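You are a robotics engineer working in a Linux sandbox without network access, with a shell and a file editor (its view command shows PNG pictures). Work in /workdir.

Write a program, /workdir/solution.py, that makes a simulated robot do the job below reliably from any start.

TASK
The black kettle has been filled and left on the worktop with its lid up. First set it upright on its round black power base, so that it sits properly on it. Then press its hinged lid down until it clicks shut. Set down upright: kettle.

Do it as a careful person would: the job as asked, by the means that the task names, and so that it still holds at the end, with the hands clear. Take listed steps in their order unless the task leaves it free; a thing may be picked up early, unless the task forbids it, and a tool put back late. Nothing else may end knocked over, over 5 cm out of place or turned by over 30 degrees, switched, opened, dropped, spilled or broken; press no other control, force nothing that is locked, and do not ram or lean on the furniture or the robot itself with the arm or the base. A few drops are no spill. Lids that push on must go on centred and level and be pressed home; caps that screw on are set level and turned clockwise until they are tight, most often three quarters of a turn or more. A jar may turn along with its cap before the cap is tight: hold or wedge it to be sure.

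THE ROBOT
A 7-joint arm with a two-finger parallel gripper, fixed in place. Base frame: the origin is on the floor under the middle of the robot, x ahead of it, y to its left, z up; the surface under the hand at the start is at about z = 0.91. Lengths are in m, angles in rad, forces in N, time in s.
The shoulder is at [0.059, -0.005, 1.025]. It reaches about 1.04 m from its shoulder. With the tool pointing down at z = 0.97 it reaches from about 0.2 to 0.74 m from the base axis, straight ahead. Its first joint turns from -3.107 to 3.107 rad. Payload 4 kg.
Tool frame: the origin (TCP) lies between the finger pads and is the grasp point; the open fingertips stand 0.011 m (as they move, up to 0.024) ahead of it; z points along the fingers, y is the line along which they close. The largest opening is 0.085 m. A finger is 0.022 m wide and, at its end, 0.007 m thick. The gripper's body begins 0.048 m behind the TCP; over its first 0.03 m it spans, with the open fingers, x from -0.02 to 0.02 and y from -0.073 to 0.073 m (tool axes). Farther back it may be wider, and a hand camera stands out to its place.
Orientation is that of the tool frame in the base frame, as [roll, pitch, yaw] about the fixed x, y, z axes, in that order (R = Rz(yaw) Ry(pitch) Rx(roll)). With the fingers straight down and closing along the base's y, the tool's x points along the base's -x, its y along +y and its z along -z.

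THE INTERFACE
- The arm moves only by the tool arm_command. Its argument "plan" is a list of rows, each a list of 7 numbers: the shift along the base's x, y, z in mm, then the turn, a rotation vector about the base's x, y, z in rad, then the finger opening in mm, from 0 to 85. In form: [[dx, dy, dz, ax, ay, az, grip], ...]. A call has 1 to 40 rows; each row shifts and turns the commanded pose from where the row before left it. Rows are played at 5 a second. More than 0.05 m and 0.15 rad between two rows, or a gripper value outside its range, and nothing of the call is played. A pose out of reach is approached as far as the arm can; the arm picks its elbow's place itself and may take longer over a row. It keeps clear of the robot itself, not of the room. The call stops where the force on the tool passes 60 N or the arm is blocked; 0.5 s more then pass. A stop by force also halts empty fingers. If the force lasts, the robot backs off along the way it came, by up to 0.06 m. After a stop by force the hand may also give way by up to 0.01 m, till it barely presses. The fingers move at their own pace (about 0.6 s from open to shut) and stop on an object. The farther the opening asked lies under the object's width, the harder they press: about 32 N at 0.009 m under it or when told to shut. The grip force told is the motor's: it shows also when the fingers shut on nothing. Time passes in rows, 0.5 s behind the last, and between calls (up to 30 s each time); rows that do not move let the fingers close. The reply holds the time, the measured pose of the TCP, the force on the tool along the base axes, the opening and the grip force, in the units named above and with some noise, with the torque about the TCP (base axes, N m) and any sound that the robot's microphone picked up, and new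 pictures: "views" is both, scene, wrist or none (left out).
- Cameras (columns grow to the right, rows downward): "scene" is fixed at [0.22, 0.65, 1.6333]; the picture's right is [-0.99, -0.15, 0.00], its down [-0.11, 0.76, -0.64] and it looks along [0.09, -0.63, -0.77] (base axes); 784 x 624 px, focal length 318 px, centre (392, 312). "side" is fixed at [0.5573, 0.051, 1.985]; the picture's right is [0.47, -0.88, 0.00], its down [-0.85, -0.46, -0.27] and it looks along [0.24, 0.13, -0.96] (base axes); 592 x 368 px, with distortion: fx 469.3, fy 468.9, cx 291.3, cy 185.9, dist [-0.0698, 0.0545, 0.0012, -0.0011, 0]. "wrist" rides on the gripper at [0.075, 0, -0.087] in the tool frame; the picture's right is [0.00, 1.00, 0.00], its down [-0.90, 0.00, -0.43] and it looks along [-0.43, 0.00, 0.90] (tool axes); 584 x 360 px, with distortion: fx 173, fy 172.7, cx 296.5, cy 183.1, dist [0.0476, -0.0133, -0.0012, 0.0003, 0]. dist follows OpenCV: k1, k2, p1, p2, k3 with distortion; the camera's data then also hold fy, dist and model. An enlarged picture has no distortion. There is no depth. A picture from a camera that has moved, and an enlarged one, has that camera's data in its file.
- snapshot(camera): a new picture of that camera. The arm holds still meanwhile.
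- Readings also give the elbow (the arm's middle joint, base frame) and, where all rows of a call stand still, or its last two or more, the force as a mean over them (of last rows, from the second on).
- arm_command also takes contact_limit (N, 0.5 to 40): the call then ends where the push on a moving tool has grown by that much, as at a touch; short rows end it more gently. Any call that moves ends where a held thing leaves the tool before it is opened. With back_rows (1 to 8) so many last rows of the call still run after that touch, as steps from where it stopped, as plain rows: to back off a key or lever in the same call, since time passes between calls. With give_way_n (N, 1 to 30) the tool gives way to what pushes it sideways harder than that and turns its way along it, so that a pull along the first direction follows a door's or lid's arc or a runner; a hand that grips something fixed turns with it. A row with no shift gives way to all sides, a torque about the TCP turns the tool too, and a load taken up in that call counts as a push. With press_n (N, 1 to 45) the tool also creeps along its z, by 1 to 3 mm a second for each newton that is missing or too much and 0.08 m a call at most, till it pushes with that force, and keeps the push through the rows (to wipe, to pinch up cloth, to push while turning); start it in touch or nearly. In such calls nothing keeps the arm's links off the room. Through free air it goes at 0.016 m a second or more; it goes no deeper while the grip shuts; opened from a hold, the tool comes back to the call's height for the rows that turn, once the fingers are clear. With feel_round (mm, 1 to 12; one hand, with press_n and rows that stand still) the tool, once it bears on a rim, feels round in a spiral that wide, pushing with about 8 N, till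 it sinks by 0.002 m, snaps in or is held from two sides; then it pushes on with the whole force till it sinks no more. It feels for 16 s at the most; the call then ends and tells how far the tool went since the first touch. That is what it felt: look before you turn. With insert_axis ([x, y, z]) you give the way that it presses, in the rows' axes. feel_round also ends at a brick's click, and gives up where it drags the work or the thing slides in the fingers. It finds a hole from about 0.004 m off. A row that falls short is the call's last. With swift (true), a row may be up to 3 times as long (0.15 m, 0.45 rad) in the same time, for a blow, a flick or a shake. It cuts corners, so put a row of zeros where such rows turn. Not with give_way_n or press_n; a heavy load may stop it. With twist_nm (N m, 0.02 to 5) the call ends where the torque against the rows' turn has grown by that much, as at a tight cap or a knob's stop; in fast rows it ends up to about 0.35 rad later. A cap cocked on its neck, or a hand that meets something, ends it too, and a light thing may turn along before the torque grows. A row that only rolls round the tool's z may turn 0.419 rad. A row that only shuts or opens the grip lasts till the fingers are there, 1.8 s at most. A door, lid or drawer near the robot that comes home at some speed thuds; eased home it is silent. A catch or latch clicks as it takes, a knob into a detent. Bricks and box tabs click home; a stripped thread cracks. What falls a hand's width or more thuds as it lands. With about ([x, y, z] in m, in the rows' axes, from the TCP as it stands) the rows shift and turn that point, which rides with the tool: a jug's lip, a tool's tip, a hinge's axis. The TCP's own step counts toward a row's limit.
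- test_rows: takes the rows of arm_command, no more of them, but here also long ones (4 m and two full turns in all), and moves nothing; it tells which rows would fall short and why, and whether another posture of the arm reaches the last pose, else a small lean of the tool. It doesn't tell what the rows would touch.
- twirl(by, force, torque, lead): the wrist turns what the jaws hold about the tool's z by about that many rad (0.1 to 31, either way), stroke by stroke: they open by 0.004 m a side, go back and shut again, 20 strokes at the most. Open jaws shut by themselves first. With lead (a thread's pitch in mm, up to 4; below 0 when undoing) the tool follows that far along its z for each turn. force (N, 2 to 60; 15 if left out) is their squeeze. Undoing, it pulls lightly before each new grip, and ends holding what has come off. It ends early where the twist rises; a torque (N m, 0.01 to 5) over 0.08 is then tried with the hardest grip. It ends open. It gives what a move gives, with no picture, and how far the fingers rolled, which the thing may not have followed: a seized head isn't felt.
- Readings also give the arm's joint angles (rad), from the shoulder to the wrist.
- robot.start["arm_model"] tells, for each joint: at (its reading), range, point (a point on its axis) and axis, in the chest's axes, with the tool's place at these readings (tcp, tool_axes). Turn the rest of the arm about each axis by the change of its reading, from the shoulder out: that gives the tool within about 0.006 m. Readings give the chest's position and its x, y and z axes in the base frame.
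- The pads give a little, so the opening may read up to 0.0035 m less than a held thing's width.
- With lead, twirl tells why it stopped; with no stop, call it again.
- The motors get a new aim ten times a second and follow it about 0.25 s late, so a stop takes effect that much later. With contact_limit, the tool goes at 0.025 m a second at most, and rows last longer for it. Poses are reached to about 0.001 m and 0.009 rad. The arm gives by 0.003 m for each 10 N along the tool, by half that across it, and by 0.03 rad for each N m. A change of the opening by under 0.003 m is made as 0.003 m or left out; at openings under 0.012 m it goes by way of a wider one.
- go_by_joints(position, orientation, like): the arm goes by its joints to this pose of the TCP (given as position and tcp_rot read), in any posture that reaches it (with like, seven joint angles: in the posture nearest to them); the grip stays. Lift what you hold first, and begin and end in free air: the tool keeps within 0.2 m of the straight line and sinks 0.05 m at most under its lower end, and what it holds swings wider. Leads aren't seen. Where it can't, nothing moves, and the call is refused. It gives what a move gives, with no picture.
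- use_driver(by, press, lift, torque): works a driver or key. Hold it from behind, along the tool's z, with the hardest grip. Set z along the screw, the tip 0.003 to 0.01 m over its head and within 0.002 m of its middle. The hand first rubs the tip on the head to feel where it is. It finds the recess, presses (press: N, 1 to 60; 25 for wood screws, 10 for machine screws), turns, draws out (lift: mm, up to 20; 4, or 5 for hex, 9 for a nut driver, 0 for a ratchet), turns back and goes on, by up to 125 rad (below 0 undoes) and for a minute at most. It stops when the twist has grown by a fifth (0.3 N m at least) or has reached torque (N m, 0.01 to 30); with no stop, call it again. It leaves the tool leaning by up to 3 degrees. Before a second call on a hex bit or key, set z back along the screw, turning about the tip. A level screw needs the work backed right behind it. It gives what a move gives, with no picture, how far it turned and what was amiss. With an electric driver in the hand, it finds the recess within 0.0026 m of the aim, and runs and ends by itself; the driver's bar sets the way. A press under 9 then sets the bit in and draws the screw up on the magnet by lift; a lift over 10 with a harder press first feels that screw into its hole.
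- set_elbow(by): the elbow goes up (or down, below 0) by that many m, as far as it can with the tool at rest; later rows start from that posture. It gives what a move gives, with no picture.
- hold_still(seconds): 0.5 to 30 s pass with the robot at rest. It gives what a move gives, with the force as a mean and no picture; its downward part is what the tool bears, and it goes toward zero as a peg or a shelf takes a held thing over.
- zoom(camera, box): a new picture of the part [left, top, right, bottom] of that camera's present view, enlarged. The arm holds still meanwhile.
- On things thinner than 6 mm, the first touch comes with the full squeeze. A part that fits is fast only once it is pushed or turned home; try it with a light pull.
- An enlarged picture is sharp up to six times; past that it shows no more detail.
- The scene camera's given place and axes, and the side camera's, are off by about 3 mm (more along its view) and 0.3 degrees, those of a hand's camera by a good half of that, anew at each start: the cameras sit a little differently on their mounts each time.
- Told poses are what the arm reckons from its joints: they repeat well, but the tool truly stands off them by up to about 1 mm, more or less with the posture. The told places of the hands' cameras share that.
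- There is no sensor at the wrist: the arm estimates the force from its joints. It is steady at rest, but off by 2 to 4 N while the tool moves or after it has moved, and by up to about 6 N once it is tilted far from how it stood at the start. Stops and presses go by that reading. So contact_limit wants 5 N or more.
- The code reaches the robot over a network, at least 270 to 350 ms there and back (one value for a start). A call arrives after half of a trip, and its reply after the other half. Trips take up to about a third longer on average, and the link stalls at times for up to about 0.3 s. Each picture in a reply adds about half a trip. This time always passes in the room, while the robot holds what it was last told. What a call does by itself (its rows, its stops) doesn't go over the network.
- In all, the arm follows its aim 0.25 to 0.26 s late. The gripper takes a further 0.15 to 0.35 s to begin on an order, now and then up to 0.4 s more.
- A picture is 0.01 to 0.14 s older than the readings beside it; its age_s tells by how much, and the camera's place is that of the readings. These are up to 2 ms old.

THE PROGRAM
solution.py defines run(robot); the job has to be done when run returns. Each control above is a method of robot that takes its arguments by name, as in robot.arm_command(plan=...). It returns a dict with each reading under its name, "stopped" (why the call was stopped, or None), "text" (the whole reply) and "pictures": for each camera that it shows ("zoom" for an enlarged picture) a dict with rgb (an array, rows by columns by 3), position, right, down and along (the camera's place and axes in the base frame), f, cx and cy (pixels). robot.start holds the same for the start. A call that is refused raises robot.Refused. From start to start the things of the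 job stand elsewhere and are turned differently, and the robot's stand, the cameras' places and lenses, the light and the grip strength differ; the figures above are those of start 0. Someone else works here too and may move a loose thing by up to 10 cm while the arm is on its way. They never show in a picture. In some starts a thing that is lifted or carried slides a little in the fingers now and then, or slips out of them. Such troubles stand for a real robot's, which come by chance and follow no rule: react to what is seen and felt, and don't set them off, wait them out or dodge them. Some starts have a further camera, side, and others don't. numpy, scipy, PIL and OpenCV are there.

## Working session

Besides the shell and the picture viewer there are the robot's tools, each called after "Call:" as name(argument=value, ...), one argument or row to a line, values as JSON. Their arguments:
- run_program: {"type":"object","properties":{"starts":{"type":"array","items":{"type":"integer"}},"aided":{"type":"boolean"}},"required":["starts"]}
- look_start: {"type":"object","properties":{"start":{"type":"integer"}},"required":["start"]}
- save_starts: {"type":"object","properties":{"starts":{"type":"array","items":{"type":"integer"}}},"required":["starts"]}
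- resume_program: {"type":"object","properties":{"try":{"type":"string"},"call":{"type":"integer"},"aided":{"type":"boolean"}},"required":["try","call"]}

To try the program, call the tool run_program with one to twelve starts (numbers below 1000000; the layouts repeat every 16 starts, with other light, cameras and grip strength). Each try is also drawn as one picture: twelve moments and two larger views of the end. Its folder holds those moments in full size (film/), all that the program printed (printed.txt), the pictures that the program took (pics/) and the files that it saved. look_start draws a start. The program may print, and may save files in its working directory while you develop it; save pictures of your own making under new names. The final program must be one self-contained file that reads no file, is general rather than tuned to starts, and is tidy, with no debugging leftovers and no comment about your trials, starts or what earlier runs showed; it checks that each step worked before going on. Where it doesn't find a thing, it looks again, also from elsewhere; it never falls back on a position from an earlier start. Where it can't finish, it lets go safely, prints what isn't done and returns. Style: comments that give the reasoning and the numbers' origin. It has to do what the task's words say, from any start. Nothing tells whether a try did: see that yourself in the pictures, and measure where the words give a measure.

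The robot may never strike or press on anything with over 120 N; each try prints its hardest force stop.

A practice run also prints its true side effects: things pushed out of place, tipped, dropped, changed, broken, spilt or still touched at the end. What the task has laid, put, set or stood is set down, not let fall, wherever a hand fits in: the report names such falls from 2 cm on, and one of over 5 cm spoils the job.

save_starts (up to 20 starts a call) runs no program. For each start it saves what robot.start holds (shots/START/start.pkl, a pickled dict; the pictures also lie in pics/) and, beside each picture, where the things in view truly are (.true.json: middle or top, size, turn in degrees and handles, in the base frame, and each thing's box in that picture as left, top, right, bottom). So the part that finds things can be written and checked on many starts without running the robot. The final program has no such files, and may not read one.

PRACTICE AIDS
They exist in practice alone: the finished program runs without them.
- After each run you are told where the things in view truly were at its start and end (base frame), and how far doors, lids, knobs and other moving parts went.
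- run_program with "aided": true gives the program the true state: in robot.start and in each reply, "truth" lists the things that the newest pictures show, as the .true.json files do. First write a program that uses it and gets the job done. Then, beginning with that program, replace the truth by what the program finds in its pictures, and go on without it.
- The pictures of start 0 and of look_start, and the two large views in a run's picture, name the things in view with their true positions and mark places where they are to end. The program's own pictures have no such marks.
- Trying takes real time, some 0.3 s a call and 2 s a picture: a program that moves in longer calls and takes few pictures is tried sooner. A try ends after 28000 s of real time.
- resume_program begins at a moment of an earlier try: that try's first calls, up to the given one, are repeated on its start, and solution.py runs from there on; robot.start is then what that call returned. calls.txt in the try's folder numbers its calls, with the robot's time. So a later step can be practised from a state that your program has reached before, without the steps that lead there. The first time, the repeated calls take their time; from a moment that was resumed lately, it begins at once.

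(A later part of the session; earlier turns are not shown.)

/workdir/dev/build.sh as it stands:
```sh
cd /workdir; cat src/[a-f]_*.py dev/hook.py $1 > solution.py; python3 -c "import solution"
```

View /workdir/runs/052_start210/film.png

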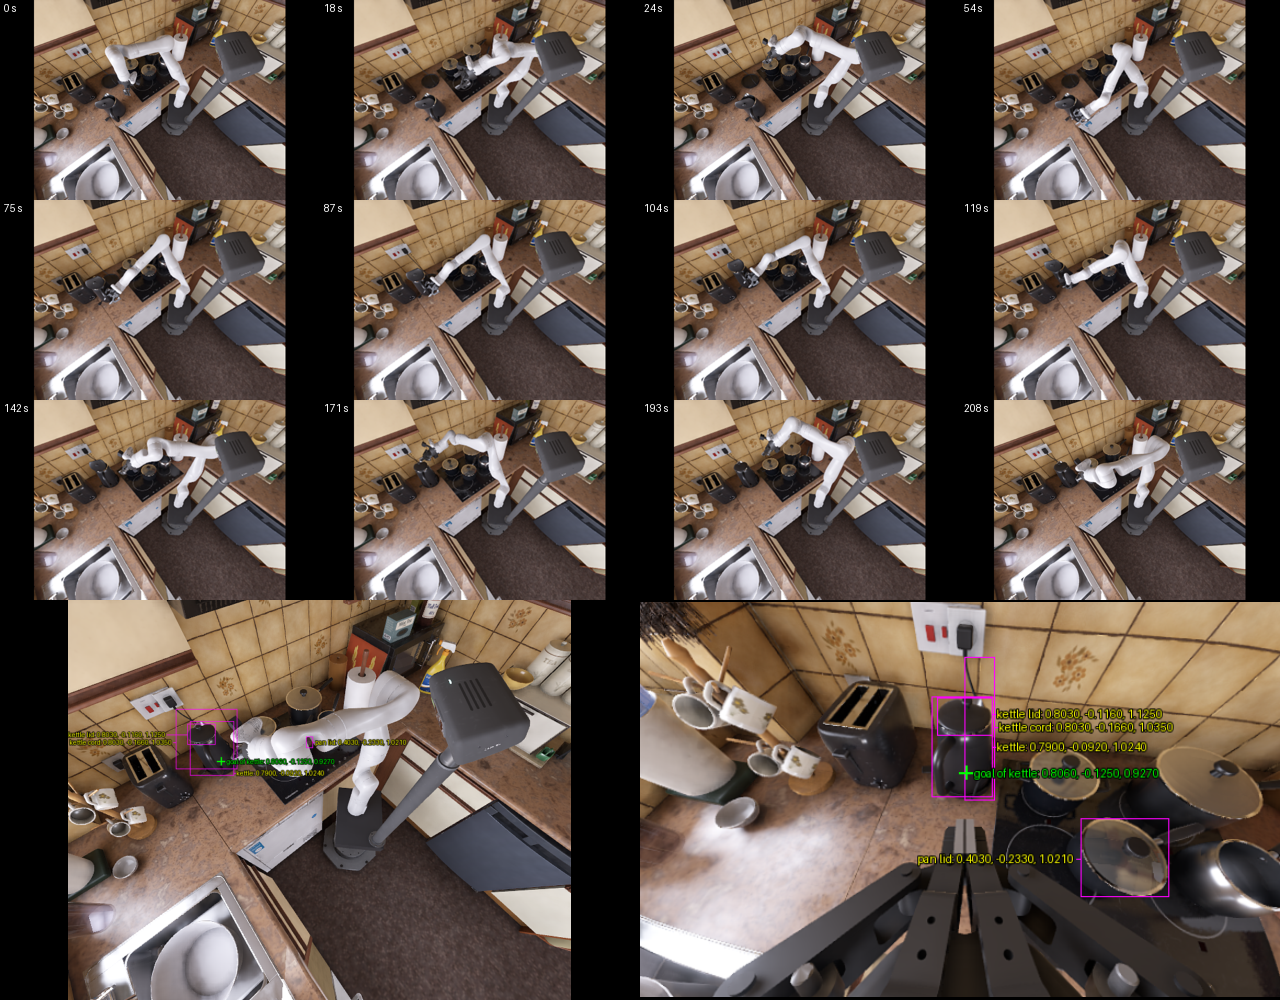

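Call:
run_program(
  starts=[217,218,219,220,221,222,223,224],
)

```text
start 217: the program ran to its end; ended at 306 s after 123 calls; force stops 0; side effects: none; picture: runs/053_start217/film.png
truly, at the start (base frame, m): kettle middle [0.615, 0.059, 1.008], turned -59.0 degrees; kettle base top [0.845, -0.165, 0.927], turned -50.0 degrees; kettle lid middle [0.627, 0.04, 1.166], turned to 81.9 degrees (shut 0.0, open 82.0); hob power key middle [0.332, -0.098, 0.916], slid to -0.0 (shut 0.0, open 0.002); hob minus key middle [0.303, -0.127, 0.916], slid to -0.0 (shut 0.0, open 0.002); kettle switch middle [0.545, -0.012, 0.932], turned to -0.0 degrees (shut 0.0, open 14.0); hob plus key middle [0.275, -0.155, 0.916], slid to -0.0 (shut 0.0, open 0.002); hob one zone key middle [0.233, -0.197, 0.916], slid to -0.0 (shut 0.0, open 0.002); pan lid middle [0.403, -0.304, 1.021], turned -135.0 degrees; hob two zone key middle [0.204, -0.226, 0.916], slid to -0.0 (shut 0.0, open 0.002); saucepan middle [0.387, -0.357, 0.967], turned -107.0 degrees; dryer dial middle [0.336, -0.079, 0.762], turned to 0.0 degrees (shut 0.0, open 300.0); hob three zone key middle [0.176, -0.254, 0.916], slid to -0.0 (shut 0.0, open 0.002); hob four zone key middle [0.148, -0.282, 0.916], slid to -0.0 (shut 0.0, open 0.002); pan lid middle [0.608, -0.361, 1.031], turned -135.0 degrees
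truly, at the end (base frame, m): kettle middle [0.826, -0.139, 1.024], turned 125.0 degrees; kettle base top [0.845, -0.165, 0.927], turned -50.0 degrees; kettle lid middle [0.841, -0.163, 1.125], turned to -0.0 degrees (shut 0.0, open 82.0)
truly, parts that move: kettle lid turns from 0 (shut) to 82 (open) degrees: 81.9 at the start, -0 to 81.9 on the way, -0 at the end; hob power key slides from 0 (shut) to 2 (open) mm: -0 at the start, -0 to -0 on the way, -0 at the end; hob minus key slides from 0 (shut) to 2 (open) mm: -0 at the start, -0 to -0 on the way, -0 at the end; kettle switch turns from 0 (shut) to 14 (open) degrees: -0 at the start, -0 to -0 on the way, 0 at the end; hob plus key slides from 0 (shut) to 2 (open) mm: -0 at the start, -0 to -0 on the way, -0 at the end; hob one zone key slides from 0 (shut) to 2 (open) mm: -0 at the start, -0 to -0 on the way, -0 at the end; hob two zone key slides from 0 (shut) to 2 (open) mm: -0 at the start, -0 to -0 on the way, -0 at the end; dryer dial turns from 0 (shut) to 300 (open) degrees: 0 at the start, 0 to 0 on the way, 0 at the end
Done: the kettle sits on its base, and its lid has clicked shut.

start 218: the program ran to its end; ended at 244 s after 102 calls; force stops 0; side effects: none; picture: runs/053_start218/film.png
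truly, at the start (base frame, m): kettle middle [0.668, 0.201, 1.008], turned -71.0 degrees; kettle base top [0.756, -0.107, 0.927], turned -52.0 degrees; kettle lid middle [0.675, 0.18, 1.166], turned to 81.9 degrees (shut 0.0, open 82.0); kettle switch middle [0.584, 0.147, 0.932], turned to -0.0 degrees (shut 0.0, open 14.0); hob power key middle [0.332, -0.098, 0.916], slid to -0.0 (shut 0.0, open 0.002); hob minus key middle [0.303, -0.127, 0.916], slid to -0.0 (shut 0.0, open 0.002); hob plus key middle [0.275, -0.155, 0.916], slid to -0.0 (shut 0.0, open 0.002); kettle base middle [0.756, -0.107, 0.921], turned -52.0 degrees; dryer water tank middle [0.636, 0.06, 0.762], slid to 0.0 (shut 0.0, open 0.26); pan lid middle [0.403, -0.304, 1.021], turned -135.0 degrees; dryer dial middle [0.336, -0.079, 0.762], turned to 0.0 degrees (shut 0.0, open 300.0); toaster browning dial middle [0.892, 0.048, 0.948], turned to 100.0 degrees (shut 0.0, open 250.0)
truly, at the end (base frame, m): kettle middle [0.743, -0.082, 1.024], turned 110.0 degrees; kettle base top [0.756, -0.107, 0.927], turned -52.0 degrees; kettle lid middle [0.751, -0.108, 1.125], turned to -0.0 degrees (shut 0.0, open 82.0)
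truly, parts that move: kettle lid turns from 0 (shut) to 82 (open) degrees: 81.9 at the start, -0 to 82 on the way, -0 at the end; kettle switch turns from 0 (shut) to 14 (open) degrees: -0 at the start, -0 to -0 on the way, 0 at the end; hob power key slides from 0 (shut) to 2 (open) mm: -0 at the start, -0 to -0 on the way, -0 at the end; hob minus key slides from 0 (shut) to 2 (open) mm: -0 at the start, -0 to -0 on the way, -0 at the end; hob plus key slides from 0 (shut) to 2 (open) mm: -0 at the start, -0 to -0 on the way, -0 at the end; dryer water tank slides from 0 (shut) to 260 (open) mm: 0 at the start, 0 to 0 on the way, 0 at the end; dryer dial turns from 0 (shut) to 300 (open) degrees: 0 at the start, 0 to 0 on the way, 0 at the end; toaster browning dial turns from 0 (shut) to 250 (open) degrees: 100 at the start, 100 to 100 on the way, 100 at the end
Done: the kettle sits on its base, and its lid has clicked shut.

start 219: the program ran to its end; ended at 202 s after 87 calls; force stops 0; side effects: none; picture: runs/053_start219/film.png
truly, at the start (base frame, m): kettle middle [0.672, 0.208, 1.008], turned -167.0 degrees; kettle base top [0.824, -0.093, 0.927], turned -1.0 degrees; kettle lid middle [0.651, 0.202, 1.166], turned to 81.9 degrees (shut 0.0, open 82.0); hob power key middle [0.367, -0.063, 0.916], slid to -0.0 (shut 0.0, open 0.002); hob minus key middle [0.339, -0.091, 0.916], slid to -0.0 (shut 0.0, open 0.002); kettle switch middle [0.627, 0.296, 0.932], turned to -0.0 degrees (shut 0.0, open 14.0); hob plus key middle [0.31, -0.12, 0.916], slid to -0.0 (shut 0.0, open 0.002); pan lid middle [0.438, -0.269, 1.021], turned -135.0 degrees; hob one zone key middle [0.268, -0.162, 0.916], slid to -0.0 (shut 0.0, open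 0.002); dryer dial middle [0.371, -0.043, 0.762], turned to 0.0 degrees (shut 0.0, open 300.0); dryer water tank middle [0.671, 0.095, 0.762], slid to 0.0 (shut 0.0, open 0.26); saucepan middle [0.422, -0.322, 0.967], turned -107.0 degrees; kettle base middle [0.824, -0.093, 0.921], turned -1.0 degrees
truly, at the end (base frame, m): kettle middle [0.812, -0.069, 1.024], turned 114.0 degrees; kettle base top [0.825, -0.093, 0.927], turned -2.0 degrees; kettle lid middle [0.823, -0.095, 1.125], turned to -0.0 degrees (shut 0.0, open 82.0)
truly, parts that move: kettle lid turns from 0 (shut) to 82 (open) degrees: 81.9 at the start, -0 to 82 on the way, -0 at the end; hob power key slides from 0 (shut) to 2 (open) mm: -0 at the start, -0 to -0 on the way, -0 at the end; hob minus key slides from 0 (shut) to 2 (open) mm: -0 at the start, -0 to -0 on the way, -0 at the end; kettle switch turns from 0 (shut) to 14 (open) degrees: -0 at the start, -0 to -0 on the way, 0 at the end; hob plus key slides from 0 (shut) to 2 (open) mm: -0 at the start, -0 to -0 on the way, -0 at the end; hob one zone key slides from 0 (shut) to 2 (open) mm: -0 at the start, -0 to -0 on the way, -0 at the end; dryer dial turns from 0 (shut) to 300 (open) degrees: 0 at the start, 0 to 0 on the way, 0 at the end; dryer water tank slides from 0 (shut) to 260 (open) mm: 0 at the start, 0 to 0 on the way, 0 at the end
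Done: the kettle sits on its base, and its lid has clicked shut.

start 220: the program ran to its end; ended at 249 s after 101 calls; force stops 0; side effects: none; picture: runs/053_start220/film.png
truly, at the start (base frame, m): kettle middle [0.636, 0.203, 1.008], turned -51.0 degrees; kettle base top [0.769, -0.042, 0.927], turned -97.0 degrees; kettle lid middle [0.65, 0.187, 1.166], turned to 81.9 degrees (shut 0.0, open 82.0); kettle switch middle [0.576, 0.124, 0.932], turned to -0.0 degrees (shut 0.0, open 14.0); hob power key middle [0.332, -0.028, 0.916], slid to -0.0 (shut 0.0, open 0.002); hob minus key middle [0.303, -0.056, 0.916], slid to -0.0 (shut 0.0, open 0.002); hob plus key middle [0.275, -0.084, 0.916], slid to -0.0 (shut 0.0, open 0.002); pan lid middle [0.403, -0.233, 1.021], turned -135.0 degrees; kettle base middle [0.769, -0.042, 0.921], turned -97.0 degrees; dryer water tank middle [0.636, 0.131, 0.762], slid to 0.0 (shut 0.0, open 0.26); hob one zone key middle [0.233, -0.127, 0.916], slid to -0.0 (shut 0.0, open 0.002); saucepan middle [0.387, -0.287, 0.967], turned -107.0 degrees; dryer dial middle [0.336, -0.008, 0.762], turned to 0.0 degrees (shut 0.0, open 300.0); pan lid middle [0.608, -0.29, 1.031], turned -135.0 degrees; hob two zone key middle [0.204, -0.155, 0.916], slid to -0.0 (shut 0.0, open 0.002); stew pan middle [0.608, -0.29, 0.964], turned -135.0 degrees
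truly, at the end (base frame, m): kettle middle [0.761, -0.016, 1.024], turned 110.0 degrees; kettle base top [0.769, -0.042, 0.927], turned -97.0 degrees; kettle lid middle [0.77, -0.043, 1.125], turned to -0.0 degrees (shut 0.0, open 82.0); hob power key middle [0.332, -0.028, 0.916], slid to -0.0 (shut 0.0, open 0.002); hob minus key middle [0.303, -0.056, 0.916], slid to -0.0 (shut 0.0, open 0.002); pan lid middle [0.403, -0.233, 1.021], turned -135.0 degrees
truly, parts that move: kettle lid turns from 0 (shut) to 82 (open) degrees: 81.9 at the start, -0 to 82 on the way, -0 at the end; kettle switch turns from 0 (shut) to 14 (open) degrees: -0 at the start, -0 to -0 on the way, 0 at the end; hob power key slides from 0 (shut) to 2 (open) mm: -0 at the start, -0 to -0 on the way, -0 at the end; hob minus key slides from 0 (shut) to 2 (open) mm: -0 at the start, -0 to -0 on the way, -0 at the end; hob plus key slides from 0 (shut) to 2 (open) mm: -0 at the start, -0 to -0 on the way, -0 at the end; dryer water tank slides from 0 (shut) to 260 (open) mm: 0 at the start, 0 to 0 on the way, 0 at the end; hob one zone key slides from 0 (shut) to 2 (open) mm: -0 at the start, -0 to -0 on the way, -0 at the end; dryer dial turns from 0 (shut) to 300 (open) degrees: 0 at the start, 0 to 0 on the way, 0 at the end
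Done: the kettle sits on its base, and its lid has clicked shut.

start 221: the program ran to its end; ended at 450 s after 180 calls; force stops 0; side effects: kettle base cord was pushed out of place; picture: runs/053_start221/film.png
truly, at the start (base frame, m): kettle middle [0.68, 0.1, 1.008], turned 157.0 degrees; kettle base top [0.887, -0.221, 0.927], turned 52.0 degrees; kettle lid middle [0.659, 0.108, 1.166], turned to 81.9 degrees (shut 0.0, open 82.0); hob power key middle [0.367, -0.063, 0.916], slid to -0.0 (shut 0.0, open 0.002); hob minus key middle [0.339, -0.091, 0.916], slid to -0.0 (shut 0.0, open 0.002); pan lid middle [0.438, -0.269, 1.021], turned -135.0 degrees; hob plus key middle [0.31, -0.12, 0.916], slid to -0.0 (shut 0.0, open 0.002); kettle switch middle [0.695, 0.198, 0.932], turned to -0.0 degrees (shut 0.0, open 14.0); saucepan middle [0.422, -0.322, 0.967], turned -107.0 degrees; pan lid middle [0.643, -0.325, 1.031], turned -135.0 degrees; stew pan middle [0.643, -0.325, 0.964], turned -135.0 degrees; kettle cord middle [0.868, -0.204, 1.018]
truly, at the end (base frame, m): kettle middle [0.892, -0.214, 1.024], turned 88.0 degrees; kettle base top [0.893, -0.247, 0.927], turned 97.0 degrees; kettle lid middle [0.89, -0.242, 1.125], turned to -0.0 degrees (shut 0.0, open 82.0); pan lid middle [0.643, -0.325, 1.031], turned -135.0 degrees; pan lid middle [0.438, -0.269, 1.021], turned -135.0 degrees
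truly, parts that move: kettle lid turns from 0 (shut) to 82 (open) degrees: 81.9 at the start, -0 to 82 on the way, -0 at the end; hob power key slides from 0 (shut) to 2 (open) mm: -0 at the start, -0 to -0 on the way, -0 at the end; hob minus key slides from 0 (shut) to 2 (open) mm: -0 at the start, -0 to -0 on the way, -0 at the end; hob plus key slides from 0 (shut) to 2 (open) mm: -0 at the start, -0 to -0 on the way, -0 at the end; kettle switch turns from 0 (shut) to 14 (open) degrees: -0 at the start, -0 to -0 on the way, 0 at the end; kettle socket switch turns from 0 (shut) to 16 (open) degrees: 16 at the start, 16 to 16 on the way, 16 at the end; toaster browning dial turns from 0 (shut) to 250 (open) degrees: 100 at the start, 100 to 100 on the way, 100 at the end; dryer water tank slides from 0 (shut) to 260 (open) mm: 0 at the start, 0 to 0 on the way, 0 at the end
Done: the kettle sits on its base, and its lid has clicked shut.

start 222: the program ran to its end; ended at 208 s after 99 calls; force stops 0; side effects: none; picture: runs/053_start222/film.png
truly, at the start (base frame, m): kettle middle [0.71, 0.178, 1.008], turned 108.0 degrees; kettle base top [0.823, -0.149, 0.927], turned 58.0 degrees; kettle lid middle [0.703, 0.199, 1.166], turned to 81.9 degrees (shut 0.0, open 82.0); hob power key middle [0.332, -0.098, 0.916], slid to -0.0 (shut 0.0, open 0.002); hob minus key middle [0.303, -0.127, 0.916], slid to -0.0 (shut 0.0, open 0.002); hob plus key middle [0.275, -0.155, 0.916], slid to -0.0 (shut 0.0, open 0.002); dryer water tank middle [0.636, 0.06, 0.762], slid to 0.0 (shut 0.0, open 0.26); pan lid middle [0.403, -0.304, 1.021], turned -135.0 degrees; kettle switch middle [0.794, 0.231, 0.932], turned to -0.0 degrees (shut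 0.0, open 14.0); dryer dial middle [0.336, -0.079, 0.762], turned to 0.0 degrees (shut 0.0, open 300.0); hob one zone key middle [0.233, -0.197, 0.916], slid to -0.0 (shut 0.0, open 0.002); kettle cord middle [0.827, -0.192, 1.03]; saucepan middle [0.387, -0.357, 0.967], turned -107.0 degrees; toaster browning dial middle [0.892, 0.048, 0.948], turned to 100.0 degrees (shut 0.0, open 250.0); kettle base middle [0.823, -0.149, 0.921], turned 58.0 degrees; pan lid middle [0.608, -0.361, 1.031], turned -135.0 degrees
truly, at the end (base frame, m): kettle middle [0.806, -0.121, 1.024], turned 127.0 degrees; kettle base top [0.822, -0.151, 0.927], turned 60.0 degrees; kettle lid middle [0.822, -0.143, 1.125], turned to -0.0 degrees (shut 0.0, open 82.0); hob power key middle [0.332, -0.098, 0.916], slid to -0.0 (shut 0.0, open 0.002)
truly, parts that move: kettle lid turns from 0 (shut) to 82 (open) degrees: 81.9 at the start, -0 to 81.9 on the way, -0 at the end; hob power key slides from 0 (shut) to 2 (open) mm: -0 at the start, -0 to -0 on the way, -0 at the end; hob minus key slides from 0 (shut) to 2 (open) mm: -0 at the start, -0 to -0 on the way, -0 at the end; hob plus key slides from 0 (shut) to 2 (open) mm: -0 at the start, -0 to -0 on the way, -0 at the end; dryer water tank slides from 0 (shut) to 260 (open) mm: 0 at the start, 0 to 0 on the way, 0 at the end; kettle switch turns from 0 (shut) to 14 (open) degrees: -0 at the start, -0 to -0 on the way, 0 at the end; dryer dial turns from 0 (shut) to 300 (open) degrees: 0 at the start, 0 to 0 on the way, 0 at the end; hob one zone key slides from 0 (shut) to 2 (open) mm: -0 at the start, -0 to -0 on the way, -0 at the end
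Done: the kettle sits on its base, and its lid has clicked shut.

start 223: the program ran to its end; ended at 263 s after 108 calls; force stops 0; side effects: none; picture: runs/053_start223/film.png
truly, at the start (base frame, m): kettle middle [0.704, 0.152, 1.008], turned 31.0 degrees; kettle base top [0.814, -0.121, 0.927], turned -173.0 degrees; kettle lid middle [0.723, 0.164, 1.166], turned to 81.9 degrees (shut 0.0, open 82.0); hob power key middle [0.332, -0.028, 0.916], slid to -0.0 (shut 0.0, open 0.002); hob minus key middle [0.303, -0.056, 0.916], slid to -0.0 (shut 0.0, open 0.002); hob plus key middle [0.275, -0.084, 0.916], slid to -0.0 (shut 0.0, open 0.002); pan lid middle [0.403, -0.233, 1.021], turned -135.0 degrees; hob one zone key middle [0.233, -0.127, 0.916], slid to -0.0 (shut 0.0, open 0.002); hob two zone key middle [0.204, -0.155, 0.916], slid to -0.0 (shut 0.0, open 0.002); saucepan middle [0.387, -0.287, 0.967], turned -107.0 degrees; hob three zone key middle [0.176, -0.183, 0.916], slid to -0.0 (shut 0.0, open 0.002); dryer dial middle [0.336, -0.008, 0.762], turned to 0.0 degrees (shut 0.0, open 300.0); pan lid middle [0.608, -0.29, 1.031], turned -135.0 degrees; stew pan middle [0.608, -0.29, 0.964], turned -135.0 degrees
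truly, at the end (base frame, m): kettle middle [0.801, -0.094, 1.024], turned 115.0 degrees; kettle base top [0.814, -0.121, 0.927], turned -173.0 degrees; kettle lid middle [0.813, -0.12, 1.125], turned to -0.0 degrees (shut 0.0, open 82.0); pan lid middle [0.403, -0.233, 1.021], turned -135.0 degrees
truly, parts that move: kettle lid turns from 0 (shut) to 82 (open) degrees: 81.9 at the start, -0 to 81.9 on the way, -0 at the end; hob power key slides from 0 (shut) to 2 (open) mm: -0 at the start, -0 to -0 on the way, -0 at the end; hob minus key slides from 0 (shut) to 2 (open) mm: -0 at the start, -0 to -0 on the way, -0 at the end; hob plus key slides from 0 (shut) to 2 (open) mm: -0 at the start, -0 to -0 on the way, -0 at the end; hob one zone key slides from 0 (shut) to 2 (open) mm: -0 at the start, -0 to -0 on the way, -0 at the end; hob two zone key slides from 0 (shut) to 2 (open) mm: -0 at the start, -0 to -0 on the way, -0 at the end; hob three zone key slides from 0 (shut) to 2 (open) mm: -0 at the start, -0 to -0 on the way, -0 at the end; dryer dial turns from 0 (shut) to 300 (open) degrees: 0 at the start, 0 to 0 on the way, 0 at the end
Done: the kettle sits on its base, and its lid has clicked shut.

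start 224: the program ran to its end; ended at 420 s after 195 calls; force stops 0; side effects: none; picture: runs/053_start224/film.png
truly, at the start (base frame, m): kettle middle [0.781, 0.251, 1.008], turned 135.0 degrees; kettle base top [0.841, -0.134, 0.927], turned 0.0 degrees; kettle lid middle [0.765, 0.266, 1.166], turned to 81.9 degrees (shut 0.0, open 82.0); hob power key middle [0.367, -0.063, 0.916], slid to -0.0 (shut 0.0, open 0.002); hob minus key middle [0.339, -0.091, 0.916], slid to -0.0 (shut 0.0, open 0.002); hob plus key middle [0.31, -0.12, 0.916], slid to -0.0 (shut 0.0, open 0.002); pan lid middle [0.438, -0.269, 1.021], turned -135.0 degrees; hob one zone key middle [0.268, -0.162, 0.916], slid to -0.0 (shut 0.0, open 0.002); dryer dial middle [0.371, -0.043, 0.762], turned to 0.0 degrees (shut 0.0, open 300.0); dryer water tank middle [0.671, 0.095, 0.762], slid to 0.0 (shut 0.0, open 0.26); dryer power button middle [0.323, -0.094, 0.795], slid to -0.0 (shut 0.0, open 0.003); saucepan middle [0.422, -0.322, 0.967], turned -107.0 degrees
truly, at the end (base frame, m): kettle middle [0.859, -0.085, 1.028], turned 80.0 degrees; kettle base top [0.856, -0.12, 0.928], turned -33.0 degrees; kettle lid middle [0.848, -0.111, 1.129], turned to -0.0 degrees (shut 0.0, open 82.0); hob power key middle [0.367, -0.063, 0.916], slid to -0.0 (shut 0.0, open 0.002)
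truly, parts that move: kettle lid turns from 0 (shut) to 82 (open) degrees: 81.9 at the start, -0 to 82 on the way, -0 at the end; hob power key slides from 0 (shut) to 2 (open) mm: -0 at the start, -0 to -0 on the way, -0 at the end; hob minus key slides from 0 (shut) to 2 (open) mm: -0 at the start, -0 to -0 on the way, -0 at the end; hob plus key slides from 0 (shut) to 2 (open) mm: -0 at the start, -0 to -0 on the way, -0 at the end; hob one zone key slides from 0 (shut) to 2 (open) mm: -0 at the start, -0 to -0 on the way, -0 at the end; dryer dial turns from 0 (shut) to 300 (open) degrees: 0 at the start, 0 to 0 on the way, 0 at the end; dryer water tank slides from 0 (shut) to 260 (open) mm: 0 at the start, 0 to 0 on the way, 0 at the end; dryer power button slides from 0 (shut) to 3 (open) mm: -0 at the start, -0 to -0 on the way, -0 at the end
Not quite done: the kettle is in the middle of its base and its lid has clicked shut, but it leans by 4 degrees; something on the seat could not be cleared.
```

```bash
cd /workdir && cat runs/053_start221/calls.txt | cut -c1-150 | awk 'NR<=200' | cut -c1-110 | head -190; ls runs/053_start221/pics | head -5; ls runs/053_start221/pics | wc -l
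```

```text
1 3.6 s arm_command
2 13.1 s go_by_joints
3 13.6 s snapshot
4 14.1 s snapshot
5 18.2 s go_by_joints
6 18.6 s zoom
7 19.2 s zoom
8 23.6 s go_by_joints
9 24.1 s snapshot
10 24.7 s snapshot
11 25.5 s zoom
12 26.0 s zoom
13 29.6 s go_by_joints
14 32.2 s go_by_joints
15 34.6 s go_by_joints
16 46.6 s arm_command
17 47.0 s zoom
18 47.5 s zoom
19 49.2 s arm_command
20 52.3 s arm_command
21 54.8 s arm_command
22 57.3 s arm_command
23 62.0 s arm_command
24 62.5 s zoom
25 65.0 s arm_command
26 65.4 s zoom
27 69.6 s arm_command
28 70.1 s zoom
29 74.2 s arm_command
30 74.7 s zoom
31 79.7 s arm_command
32 80.1 s zoom
33 83.0 s arm_command
34 83.4 s zoom
35 86.3 s arm_command
36 86.7 s zoom
37 89.7 s arm_command
38 90.1 s zoom
39 92.7 s arm_command
40 93.1 s zoom
41 95.8 s arm_command
42 96.1 s zoom
43 99.0 s arm_command
44 99.4 s zoom
45 102.8 s arm_command
46 103.2 s zoom
47 105.8 s arm_command
48 106.2 s zoom
49 108.9 s arm_command
50 109.4 s zoom
51 112.0 s arm_command
52 112.4 s zoom
53 115.7 s arm_command
54 116.3 s zoom
55 125.0 s arm_command
56 131.0 s arm_command
57 137.0 s arm_command
58 139.9 s arm_command
59 142.8 s arm_command
60 145.8 s arm_command
61 148.5 s arm_command
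62 153.3 s go_by_joints
63 157.2 s go_by_joints
64 157.7 s zoom
65 158.3 s zoom
66 163.2 s go_by_joints
67 163.6 s snapshot
68 164.3 s snapshot
69 165.4 s zoom
70 166.1 s zoom
71 170.1 s go_by_joints
72 174.7 s go_by_joints
73 186.7 s arm_command
74 187.1 s zoom
75 187.8 s zoom
76 189.5 s arm_command
77 192.6 s arm_command
78 195.1 s arm_command
79 197.6 s arm_command
80 201.8 s arm_command
81 202.2 s zoom
82 206.7 s arm_command
83 207.2 s zoom
84 212.6 s arm_command
85 213.0 s zoom
86 215.6 s arm_command
87 216.0 s zoom
88 222.9 s arm_command
89 223.4 s zoom
90 226.6 s arm_command
91 227.0 s zoom
92 236.3 s arm_command
93 238.2 s arm_command
94 243.9 s arm_command
95 247.1 s arm_command
96 249.1 s arm_command
97 252.2 s arm_command
98 254.8 s arm_command
99 258.3 s go_by_joints
100 262.0 s go_by_joints
101 262.4 s zoom
102 262.9 s zoom
103 267.7 s go_by_joints
104 268.1 s snapshot
105 268.7 s snapshot
106 269.6 s zoom
107 270.2 s zoom
108 274.4 s go_by_joints
109 277.3 s go_by_joints
110 289.2 s arm_command
111 289.6 s zoom
112 290.2 s zoom
113 291.9 s arm_command
114 295.1 s arm_command
115 297.7 s arm_command
116 300.5 s arm_command
117 305.2 s arm_command
118 305.7 s zoom
119 308.1 s arm_command
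120 308.5 s zoom
121 313.0 s arm_command
122 313.5 s zoom
123 318.5 s arm_command
124 318.9 s zoom
125 322.4 s arm_command
126 322.9 s zoom
127 327.5 s arm_command
128 327.8 s zoom
129 331.2 s arm_command
130 331.6 s zoom
131 335.2 s arm_command
132 335.6 s zoom
133 339.6 s arm_command
134 340.0 s zoom
135 343.9 s arm_command
136 344.4 s zoom
137 347.3 s arm_command
138 347.7 s zoom
139 350.5 s arm_command
140 350.9 s zoom
141 353.8 s arm_command
142 354.4 s zoom
143 358.3 s arm_command
144 362.1 s arm_command
145 364.4 s arm_command
146 367.4 s arm_command
147 370.5 s arm_command
148 373.7 s go_by_joints
149 377.1 s go_by_joints
150 377.7 s zoom
151 378.3 s zoom
152 384.2 s go_by_joints
153 387.5 s go_by_joints
154 387.9 s snapshot
155 388.4 s snapshot
156 389.2 s zoom
157 389.9 s zoom
158 394.8 s go_by_joints
159 400.0 s go_by_joints
160 407.7 s arm_command
161 408.1 s zoom
162 408.7 s zoom
163 411.1 s arm_command
164 416.2 s arm_command
165 418.5 s arm_command
166 421.8 s arm_command
167 424.8 s arm_command
168 426.6 s arm_command
169 428.3 s arm_command
170 430.9 s arm_command
171 433.0 s arm_command
172 437.1 s go_by_joints
173 437.6 s zoom
174 438.2 s zoom
175 443.8 s go_by_joints
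176 447.0 s go_by_joints
177 447.4 s snapshot
178 448.1 s snapshot
179 448.9 s zoom
180 449.5 s zoom
000_scene.json
000_scene.png
000_side.json
000_side.png
000_wrist.json
156
```

View /workdir/runs/053_start221/film.png

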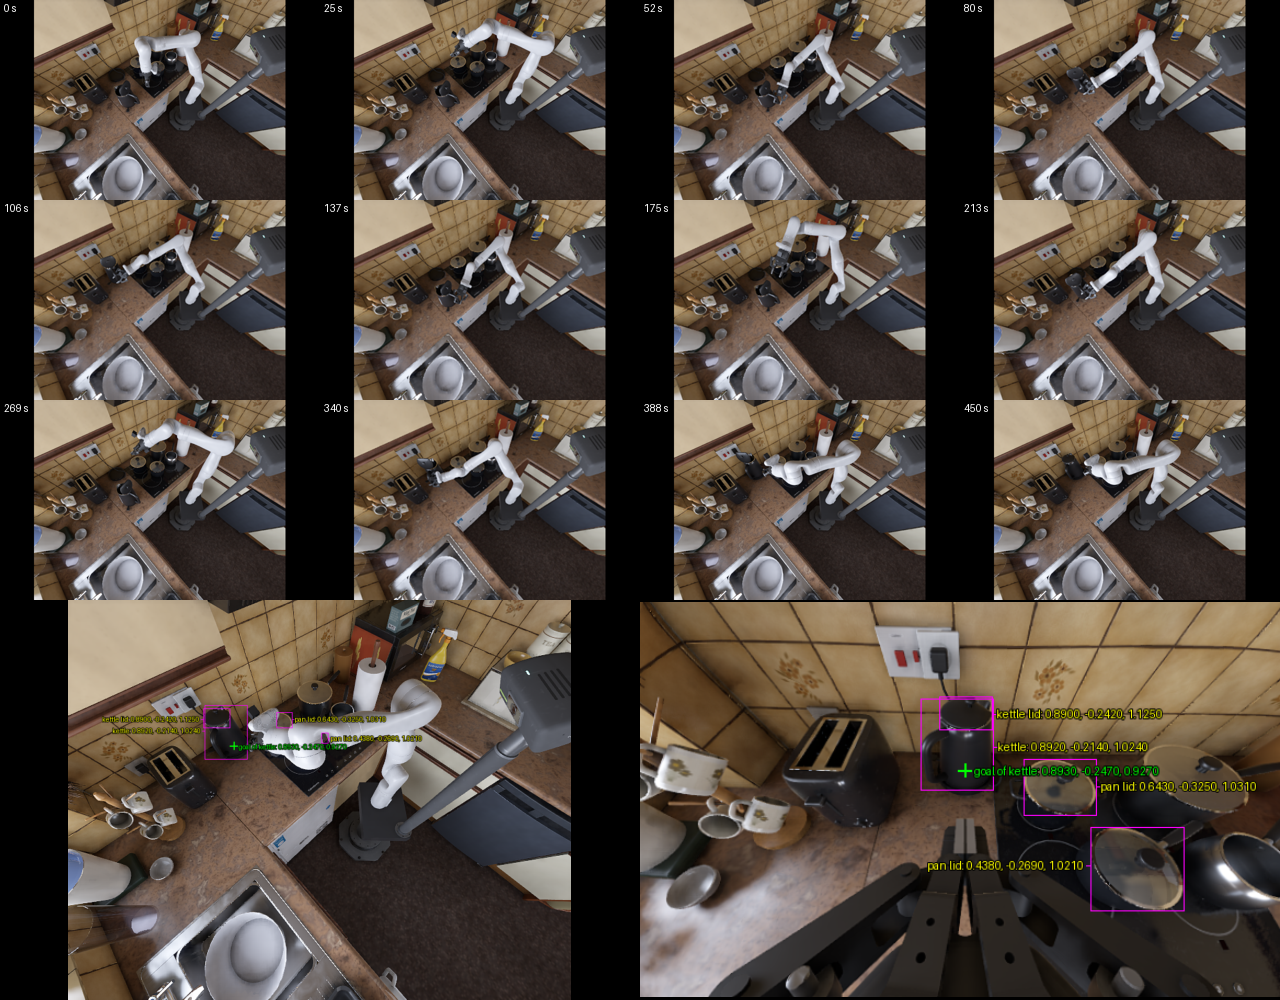

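```bash
cd /workdir && ls runs/053_start221/pics | grep png | tr '\n' ' '; cat dev/mos.py; cat dev/s1.py; cat dev/basemove.py
```

```text
000_scene.png 000_side.png 000_wrist.png 004_wrist.png 005_scene.png 007_zoom.png 008_zoom.png 011_wrist.png 012_scene.png 013_zoom.png 014_zoom.png 021_zoom.png 022_zoom.png 030_zoom.png 032_zoom.png 035_zoom.png 037_zoom.png 040_zoom.png 043_zoom.png 046_zoom.png 048_zoom.png 051_zoom.png 053_zoom.png 056_zoom.png 058_zoom.png 061_zoom.png 063_zoom.png 066_zoom.png 068_zoom.png 082_zoom.png 083_zoom.png 085_wrist.png 086_scene.png 087_zoom.png 088_zoom.png 094_zoom.png 095_zoom.png 102_zoom.png 104_zoom.png 107_zoom.png 109_zoom.png 111_zoom.png 114_zoom.png 126_zoom.png 127_zoom.png 129_wrist.png 130_scene.png 131_zoom.png 132_zoom.png 137_zoom.png 138_zoom.png 145_zoom.png 147_zoom.png 149_zoom.png 151_zoom.png 154_zoom.png 156_zoom.png 158_zoom.png 160_zoom.png 163_zoom.png 165_zoom.png 167_zoom.png 169_zoom.png 171_zoom.png 180_zoom.png 182_zoom.png 185_wrist.png 186_scene.png 187_zoom.png 188_zoom.png 192_zoom.png 193_zoom.png 206_zoom.png 207_zoom.png 210_wrist.png 211_scene.png 212_zoom.png 213_zoom.png import sys,cv2,numpy as np
def mosaic(ims,nc,W=1800,g=0.7,out='/workdir/m.png',labels=None):
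    w=W//nc; L=[]
    for i,im in enumerate(ims):
        im=(255*(im/255.)**g).astype(np.uint8); sc=w/im.shape[1]
        if im.shape[0]*sc>w: sc=w/im.shape[0]
        im=cv2.resize(im,None,fx=sc,fy=sc,interpolation=cv2.INTER_AREA if sc<1 else cv2.INTER_CUBIC)
        if labels: cv2.putText(im,str(labels[i]),(4,18),0,0.6,(0,255,255),2)
        L.append(im)
    while len(L)%nc: L.append(L[0][:1]*0)
    rows=[]
    for i in range(0,len(L),nc):
        H=max(x.shape[0] for x in L[i:i+nc]); rows.append(np.hstack([np.pad(x[:,:w],((0,H-x.shape[0]),(0,max(0,w-x.shape[1])),(0,0))) for x in L[i:i+nc]]))
    cv2.imwrite(out,np.vstack(rows))
if __name__=='__main__':
    nc=int(sys.argv[1]); fs=sys.argv[2:]
    mosaic([cv2.imread(f) for f in fs],nc,labels=[f.split('/')[-3][4:]+' '+f.split('/')[-1][:-4] if f.count('/')>1 else f for f in fs])
from h import *
D=load(sys.argv[1]); t0,t1=float(sys.argv[2]),float(sys.argv[3]); nc=int(sys.argv[4]) if len(sys.argv)>4 else 4
S=[d for d in D if t0<=d['time']<=t1]
mosaic([d['pic']['rgb'][:,:,::-1].copy() for d in S],nc,labels=['%s %.0f'%(d['cam'],d['time']) for d in S])
import pickle,glob,sys,numpy as np
for pat in sys.argv[1:]:
  for f in sorted(glob.glob(f'/workdir/runs/{pat}*/data.pkl')):
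    D=[d for d in pickle.load(open(f,'rb')) if 'kettle base' in d['truth']]
    if not D: continue
    b0=np.array(D[0]['truth']['kettle base']['top']); y0=D[0]['truth']['kettle base']['yaw']
    out=[]; last=None
    for d in D:
        b=d['truth']['kettle base']; v=(int(1000*np.linalg.norm((np.array(b['top'])-b0)[:2])),int(b['yaw']-y0))
        if v!=last: out.append('%.0f:%d/%d'%(d['time'],*v)); last=v
    print(f.split('/')[-2],' '.join(out))
```

```bash
cd /workdir && P=runs/053_start221/pics; python3 dev/mos.py 4 $P/013_zoom.png $P/087_zoom.png $P/131_zoom.png $P/014_zoom.png $P/043_zoom.png $P/048_zoom.png $P/053_zoom.png $P/058_zoom.png $P/061_zoom.png $P/063_zoom.png $P/066_zoom.png $P/068_zoom.png
```

```text
(no output)
```

View /workdir/m.png

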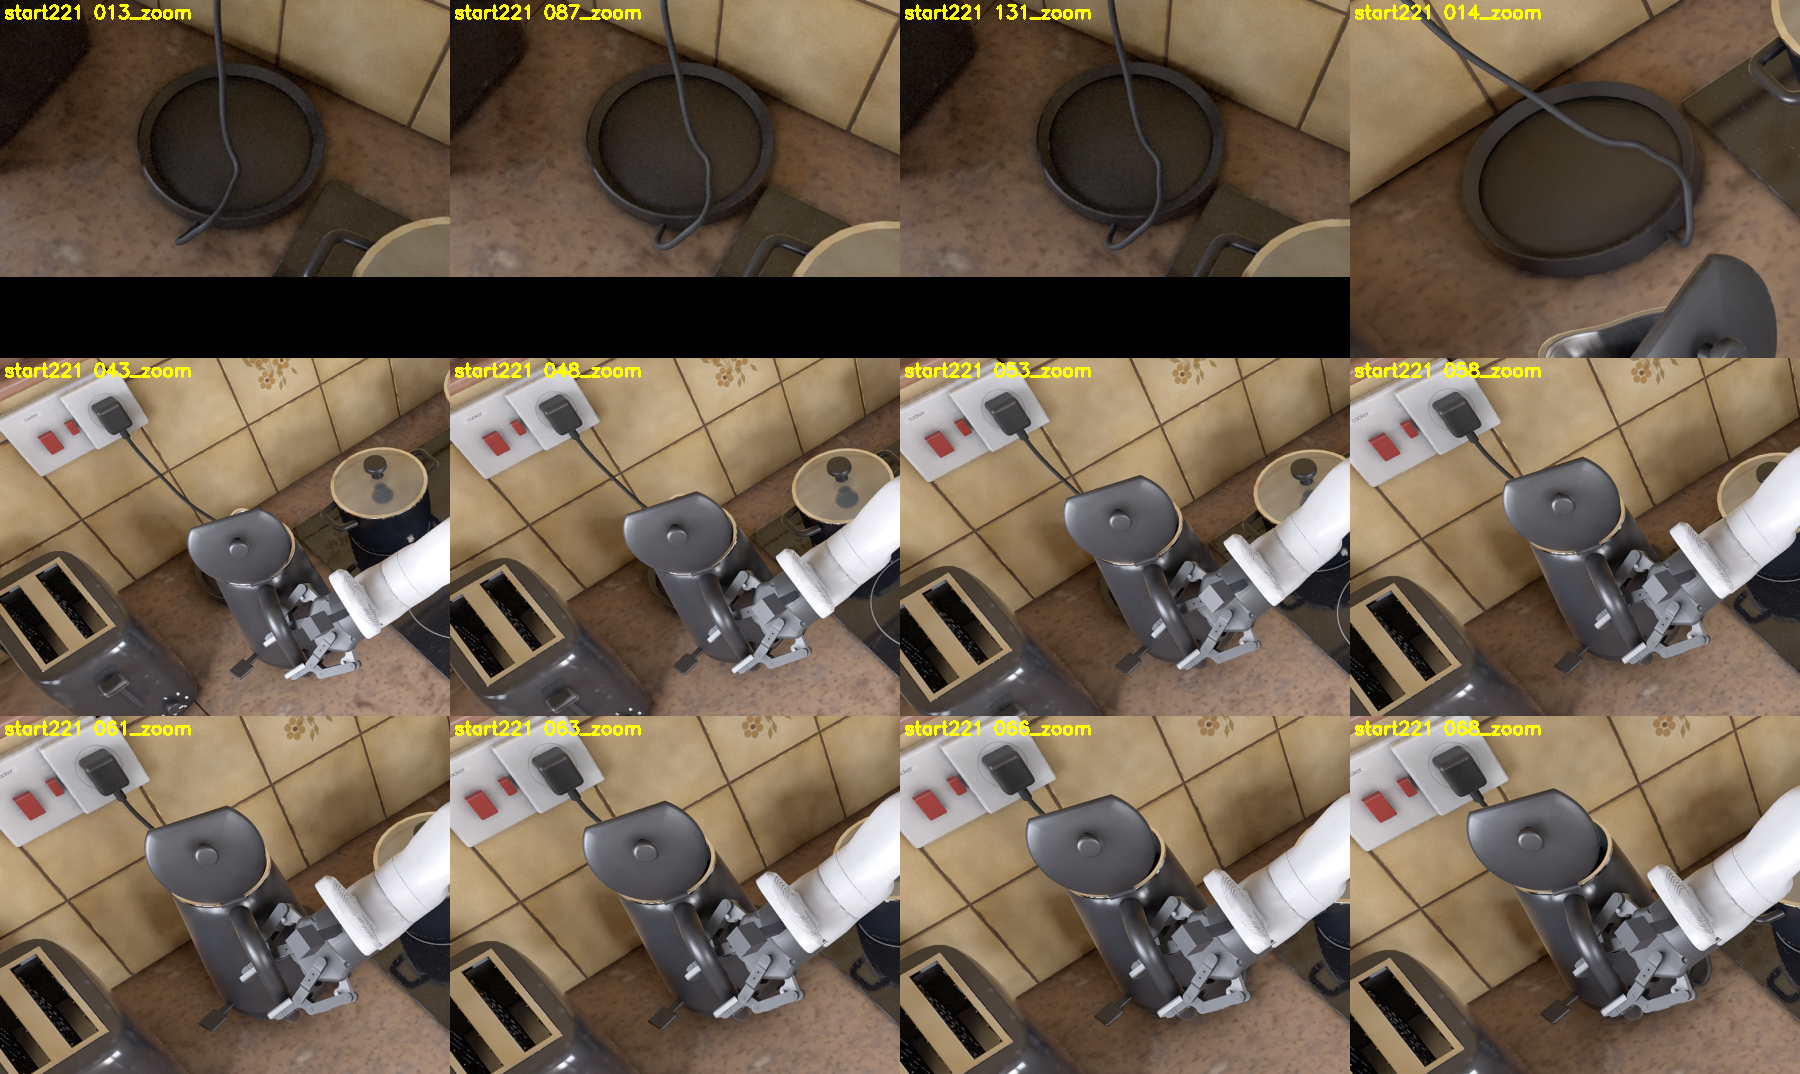

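```bash
cd /workdir && sh dev/build.sh && cat dev/x_cord.py dev/cordtop.py dev/x_twist.py dev/x_nolid.py; for r in 021 022 023 024 025 026 027 028 029; do ls -d runs/${r}_*; done
```

```text
def clear_cord(self):
    arm, base = self.arm, self.base
    outward = bearing(base.foot)
    side = np.sign(wrap(bearing(self.cord[0] - base.foot) - outward))
    axes = aim(outward, deg(40))
    def tip(angle, radius, height=RIM + 0.012):
        return base.foot + radius * level(outward + side * deg(angle)) + height * UP - 0.024 * axes[:, 2], axes
    first = tip(-70, 0.07)
    self.rise(); above = self.overhead(*first)
    arm.swing(*above) or arm.move(above)
    arm.move((first[0] - 0.06 * axes[:, 2] + 0.05 * UP, axes), grip=0)
    arm.move(first, speed=0.05)
    for part in ([tip(-35, 0.06), tip(0, 0.055)], [tip(35, 0.07), tip(55, 0.095)], [tip(70, 0.13)], [tip(80, 0.14, 0.013)]):
        arm.move(*part, speed=0.04)
        arm.views(base.foot + 0.05 * UP, 0.2)[0]
        self.log('sweep', side, arm.force)
    arm.move((arm.tcp - 0.08 * axes[:, 2] + 0.03 * UP, axes), speed=0.05)
    self.rise()

def _run(robot):
    job = Job(robot)
    job.draw_in(); job.look()
    clear_cord(job)
    job.find_base(); job.log('cord', job.cord is not None)
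from h import *
ims=[];labs=[]
for run in sys.argv[1:]:
    D=load(run); d=[x for x in D if x.get('tag')=='base'][0]; i=[k for k,x in enumerate(D) if x is d][0]
    w=vw(D[i-1]); s=vw(d)
    base=search_base([w,s],plane(np.r_[0.75,-0.1,TOP],0.6))
    g=plane(base.foot+SEAT*UP,0.14,0.001)
    px=w.project(g).astype(np.float32)
    im=cv2.remap(w.rgb[:,:,::-1].copy(),px[...,0],px[...,1],cv2.INTER_LINEAR)
    im=np.clip(255*(im/255.)**0.5,0,255).astype(np.uint8)
    c=cord_on_seat(w,base)
    def P(p): return (int((p[1]-base.foot[1])*1000+140),int((p[0]-base.foot[0])*1000+140))
    if c is not None:
        cv2.circle(im,P(c[0]),3,(0,0,255),-1); cv2.line(im,P(c[0]),P(c[0]+0.03*c[1]),(0,0,255),1)
    cv2.line(im,P(base.foot),P(base.foot+0.1*level(bearing(base.foot))),(0,255,0),1)
    im=im[::-1,::-1].copy()
    ims.append(cv2.resize(im,None,fx=1.5,fy=1.5)); labs.append(run)
    print(run,base.foot,np.degrees(bearing(base.foot)),None if c is None else ((c[0]-base.foot)*1000,c[1]))
mosaic(ims,4,labels=labs)

_plan = Job.plan_route
def plan_route(self):
    r = _plan(self)
    if len(r) == 4:
        return [upright(k.foot, k.yaw + deg(t), k.foot[2] - TOP) for k, t in zip(r, (25, 25, 20, -5))]
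    return r
Job.plan_route = plan_route
Job.shut_lid = lambda self: (_ for _ in ()).throw(Unfinished('stop'))

Job.shut_lid = lambda self: (_ for _ in ()).throw(Unfinished('stop'))
runs/021_start13
runs/022_start13
runs/023_start13
runs/023_start2
runs/023_start7
runs/024_start13
runs/025_start14
runs/026_start13
runs/027_start13
runs/028_start13
runs/029_start13
```

Call:
run_program(
  starts=[221,224],
  aided=true,
)

```text
start 221: the program ran to its end; ended at 230 s after 103 calls; force stops 0; side effects: none; picture: runs/054_start221/film.png
truly, at the start (base frame, m): kettle middle [0.68, 0.1, 1.008], turned 157.0 degrees; kettle base top [0.887, -0.221, 0.927], turned 52.0 degrees; kettle lid middle [0.659, 0.108, 1.166], turned to 81.9 degrees (shut 0.0, open 82.0); hob power key middle [0.367, -0.063, 0.916], slid to -0.0 (shut 0.0, open 0.002); hob minus key middle [0.339, -0.091, 0.916], slid to -0.0 (shut 0.0, open 0.002); pan lid middle [0.438, -0.269, 1.021], turned -135.0 degrees; hob plus key middle [0.31, -0.12, 0.916], slid to -0.0 (shut 0.0, open 0.002); kettle switch middle [0.695, 0.198, 0.932], turned to -0.0 degrees (shut 0.0, open 14.0); saucepan middle [0.422, -0.322, 0.967], turned -107.0 degrees; pan lid middle [0.643, -0.325, 1.031], turned -135.0 degrees; stew pan middle [0.643, -0.325, 0.964], turned -135.0 degrees; kettle cord middle [0.868, -0.204, 1.018]
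truly, at the end (base frame, m): kettle middle [0.889, -0.207, 1.024], turned 102.0 degrees; kettle base top [0.894, -0.243, 0.927], turned 74.0 degrees; kettle lid middle [0.894, -0.235, 1.125], turned to -0.0 degrees (shut 0.0, open 82.0); pan lid middle [0.643, -0.325, 1.031], turned -135.0 degrees; pan lid middle [0.438, -0.269, 1.021], turned -135.0 degrees
truly, parts that move: kettle lid turns from 0 (shut) to 82 (open) degrees: 81.9 at the start, -0 to 82 on the way, -0 at the end; hob power key slides from 0 (shut) to 2 (open) mm: -0 at the start, -0 to -0 on the way, -0 at the end; hob minus key slides from 0 (shut) to 2 (open) mm: -0 at the start, -0 to -0 on the way, -0 at the end; hob plus key slides from 0 (shut) to 2 (open) mm: -0 at the start, -0 to -0 on the way, -0 at the end; kettle switch turns from 0 (shut) to 14 (open) degrees: -0 at the start, -0 to -0 on the way, 0 at the end; kettle socket switch turns from 0 (shut) to 16 (open) degrees: 16 at the start, 16 to 16 on the way, 16 at the end; toaster lever slides from 0 (shut) to 76 (open) mm: -0 at the start, -0 to -0 on the way, -0 at the end; toaster browning dial turns from 0 (shut) to 250 (open) degrees: 100 at the start, 100 to 100 on the way, 100 at the end
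Done: the kettle sits on its base, and its lid has clicked shut.

start 224: the program ran to its end; ended at 419 s after 202 calls; force stops 0; side effects: none; picture: runs/054_start224/film.png
truly, at the start (base frame, m): kettle middle [0.781, 0.251, 1.008], turned 135.0 degrees; kettle base top [0.841, -0.134, 0.927], turned 0.0 degrees; kettle lid middle [0.765, 0.266, 1.166], turned to 81.9 degrees (shut 0.0, open 82.0); hob power key middle [0.367, -0.063, 0.916], slid to -0.0 (shut 0.0, open 0.002); hob minus key middle [0.339, -0.091, 0.916], slid to -0.0 (shut 0.0, open 0.002); hob plus key middle [0.31, -0.12, 0.916], slid to -0.0 (shut 0.0, open 0.002); pan lid middle [0.438, -0.269, 1.021], turned -135.0 degrees; hob one zone key middle [0.268, -0.162, 0.916], slid to -0.0 (shut 0.0, open 0.002); dryer dial middle [0.371, -0.043, 0.762], turned to 0.0 degrees (shut 0.0, open 300.0); dryer water tank middle [0.671, 0.095, 0.762], slid to 0.0 (shut 0.0, open 0.26); dryer power button middle [0.323, -0.094, 0.795], slid to -0.0 (shut 0.0, open 0.003); saucepan middle [0.422, -0.322, 0.967], turned -107.0 degrees
truly, at the end (base frame, m): kettle middle [0.829, -0.112, 1.028], turned 94.0 degrees; kettle base top [0.842, -0.143, 0.927], turned 10.0 degrees; kettle lid middle [0.824, -0.141, 1.129], turned to -0.0 degrees (shut 0.0, open 82.0); hob power key middle [0.367, -0.063, 0.916], slid to -0.0 (shut 0.0, open 0.002)
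truly, parts that move: kettle lid turns from 0 (shut) to 82 (open) degrees: 81.9 at the start, -0 to 82 on the way, -0 at the end; hob power key slides from 0 (shut) to 2 (open) mm: -0 at the start, -0 to -0 on the way, -0 at the end; hob minus key slides from 0 (shut) to 2 (open) mm: -0 at the start, -0 to -0 on the way, -0 at the end; hob plus key slides from 0 (shut) to 2 (open) mm: -0 at the start, -0 to -0 on the way, -0 at the end; hob one zone key slides from 0 (shut) to 2 (open) mm: -0 at the start, -0 to -0 on the way, -0 at the end; dryer dial turns from 0 (shut) to 300 (open) degrees: 0 at the start, 0 to 0 on the way, 0 at the end; dryer water tank slides from 0 (shut) to 260 (open) mm: 0 at the start, 0 to 0 on the way, 0 at the end; dryer power button slides from 0 (shut) to 3 (open) mm: -0 at the start, -0 to -0 on the way, -0 at the end
Not quite done: the kettle is in the middle of its base and its lid has clicked shut, but it leans by 3 degrees; something on the seat could not be cleared.
```

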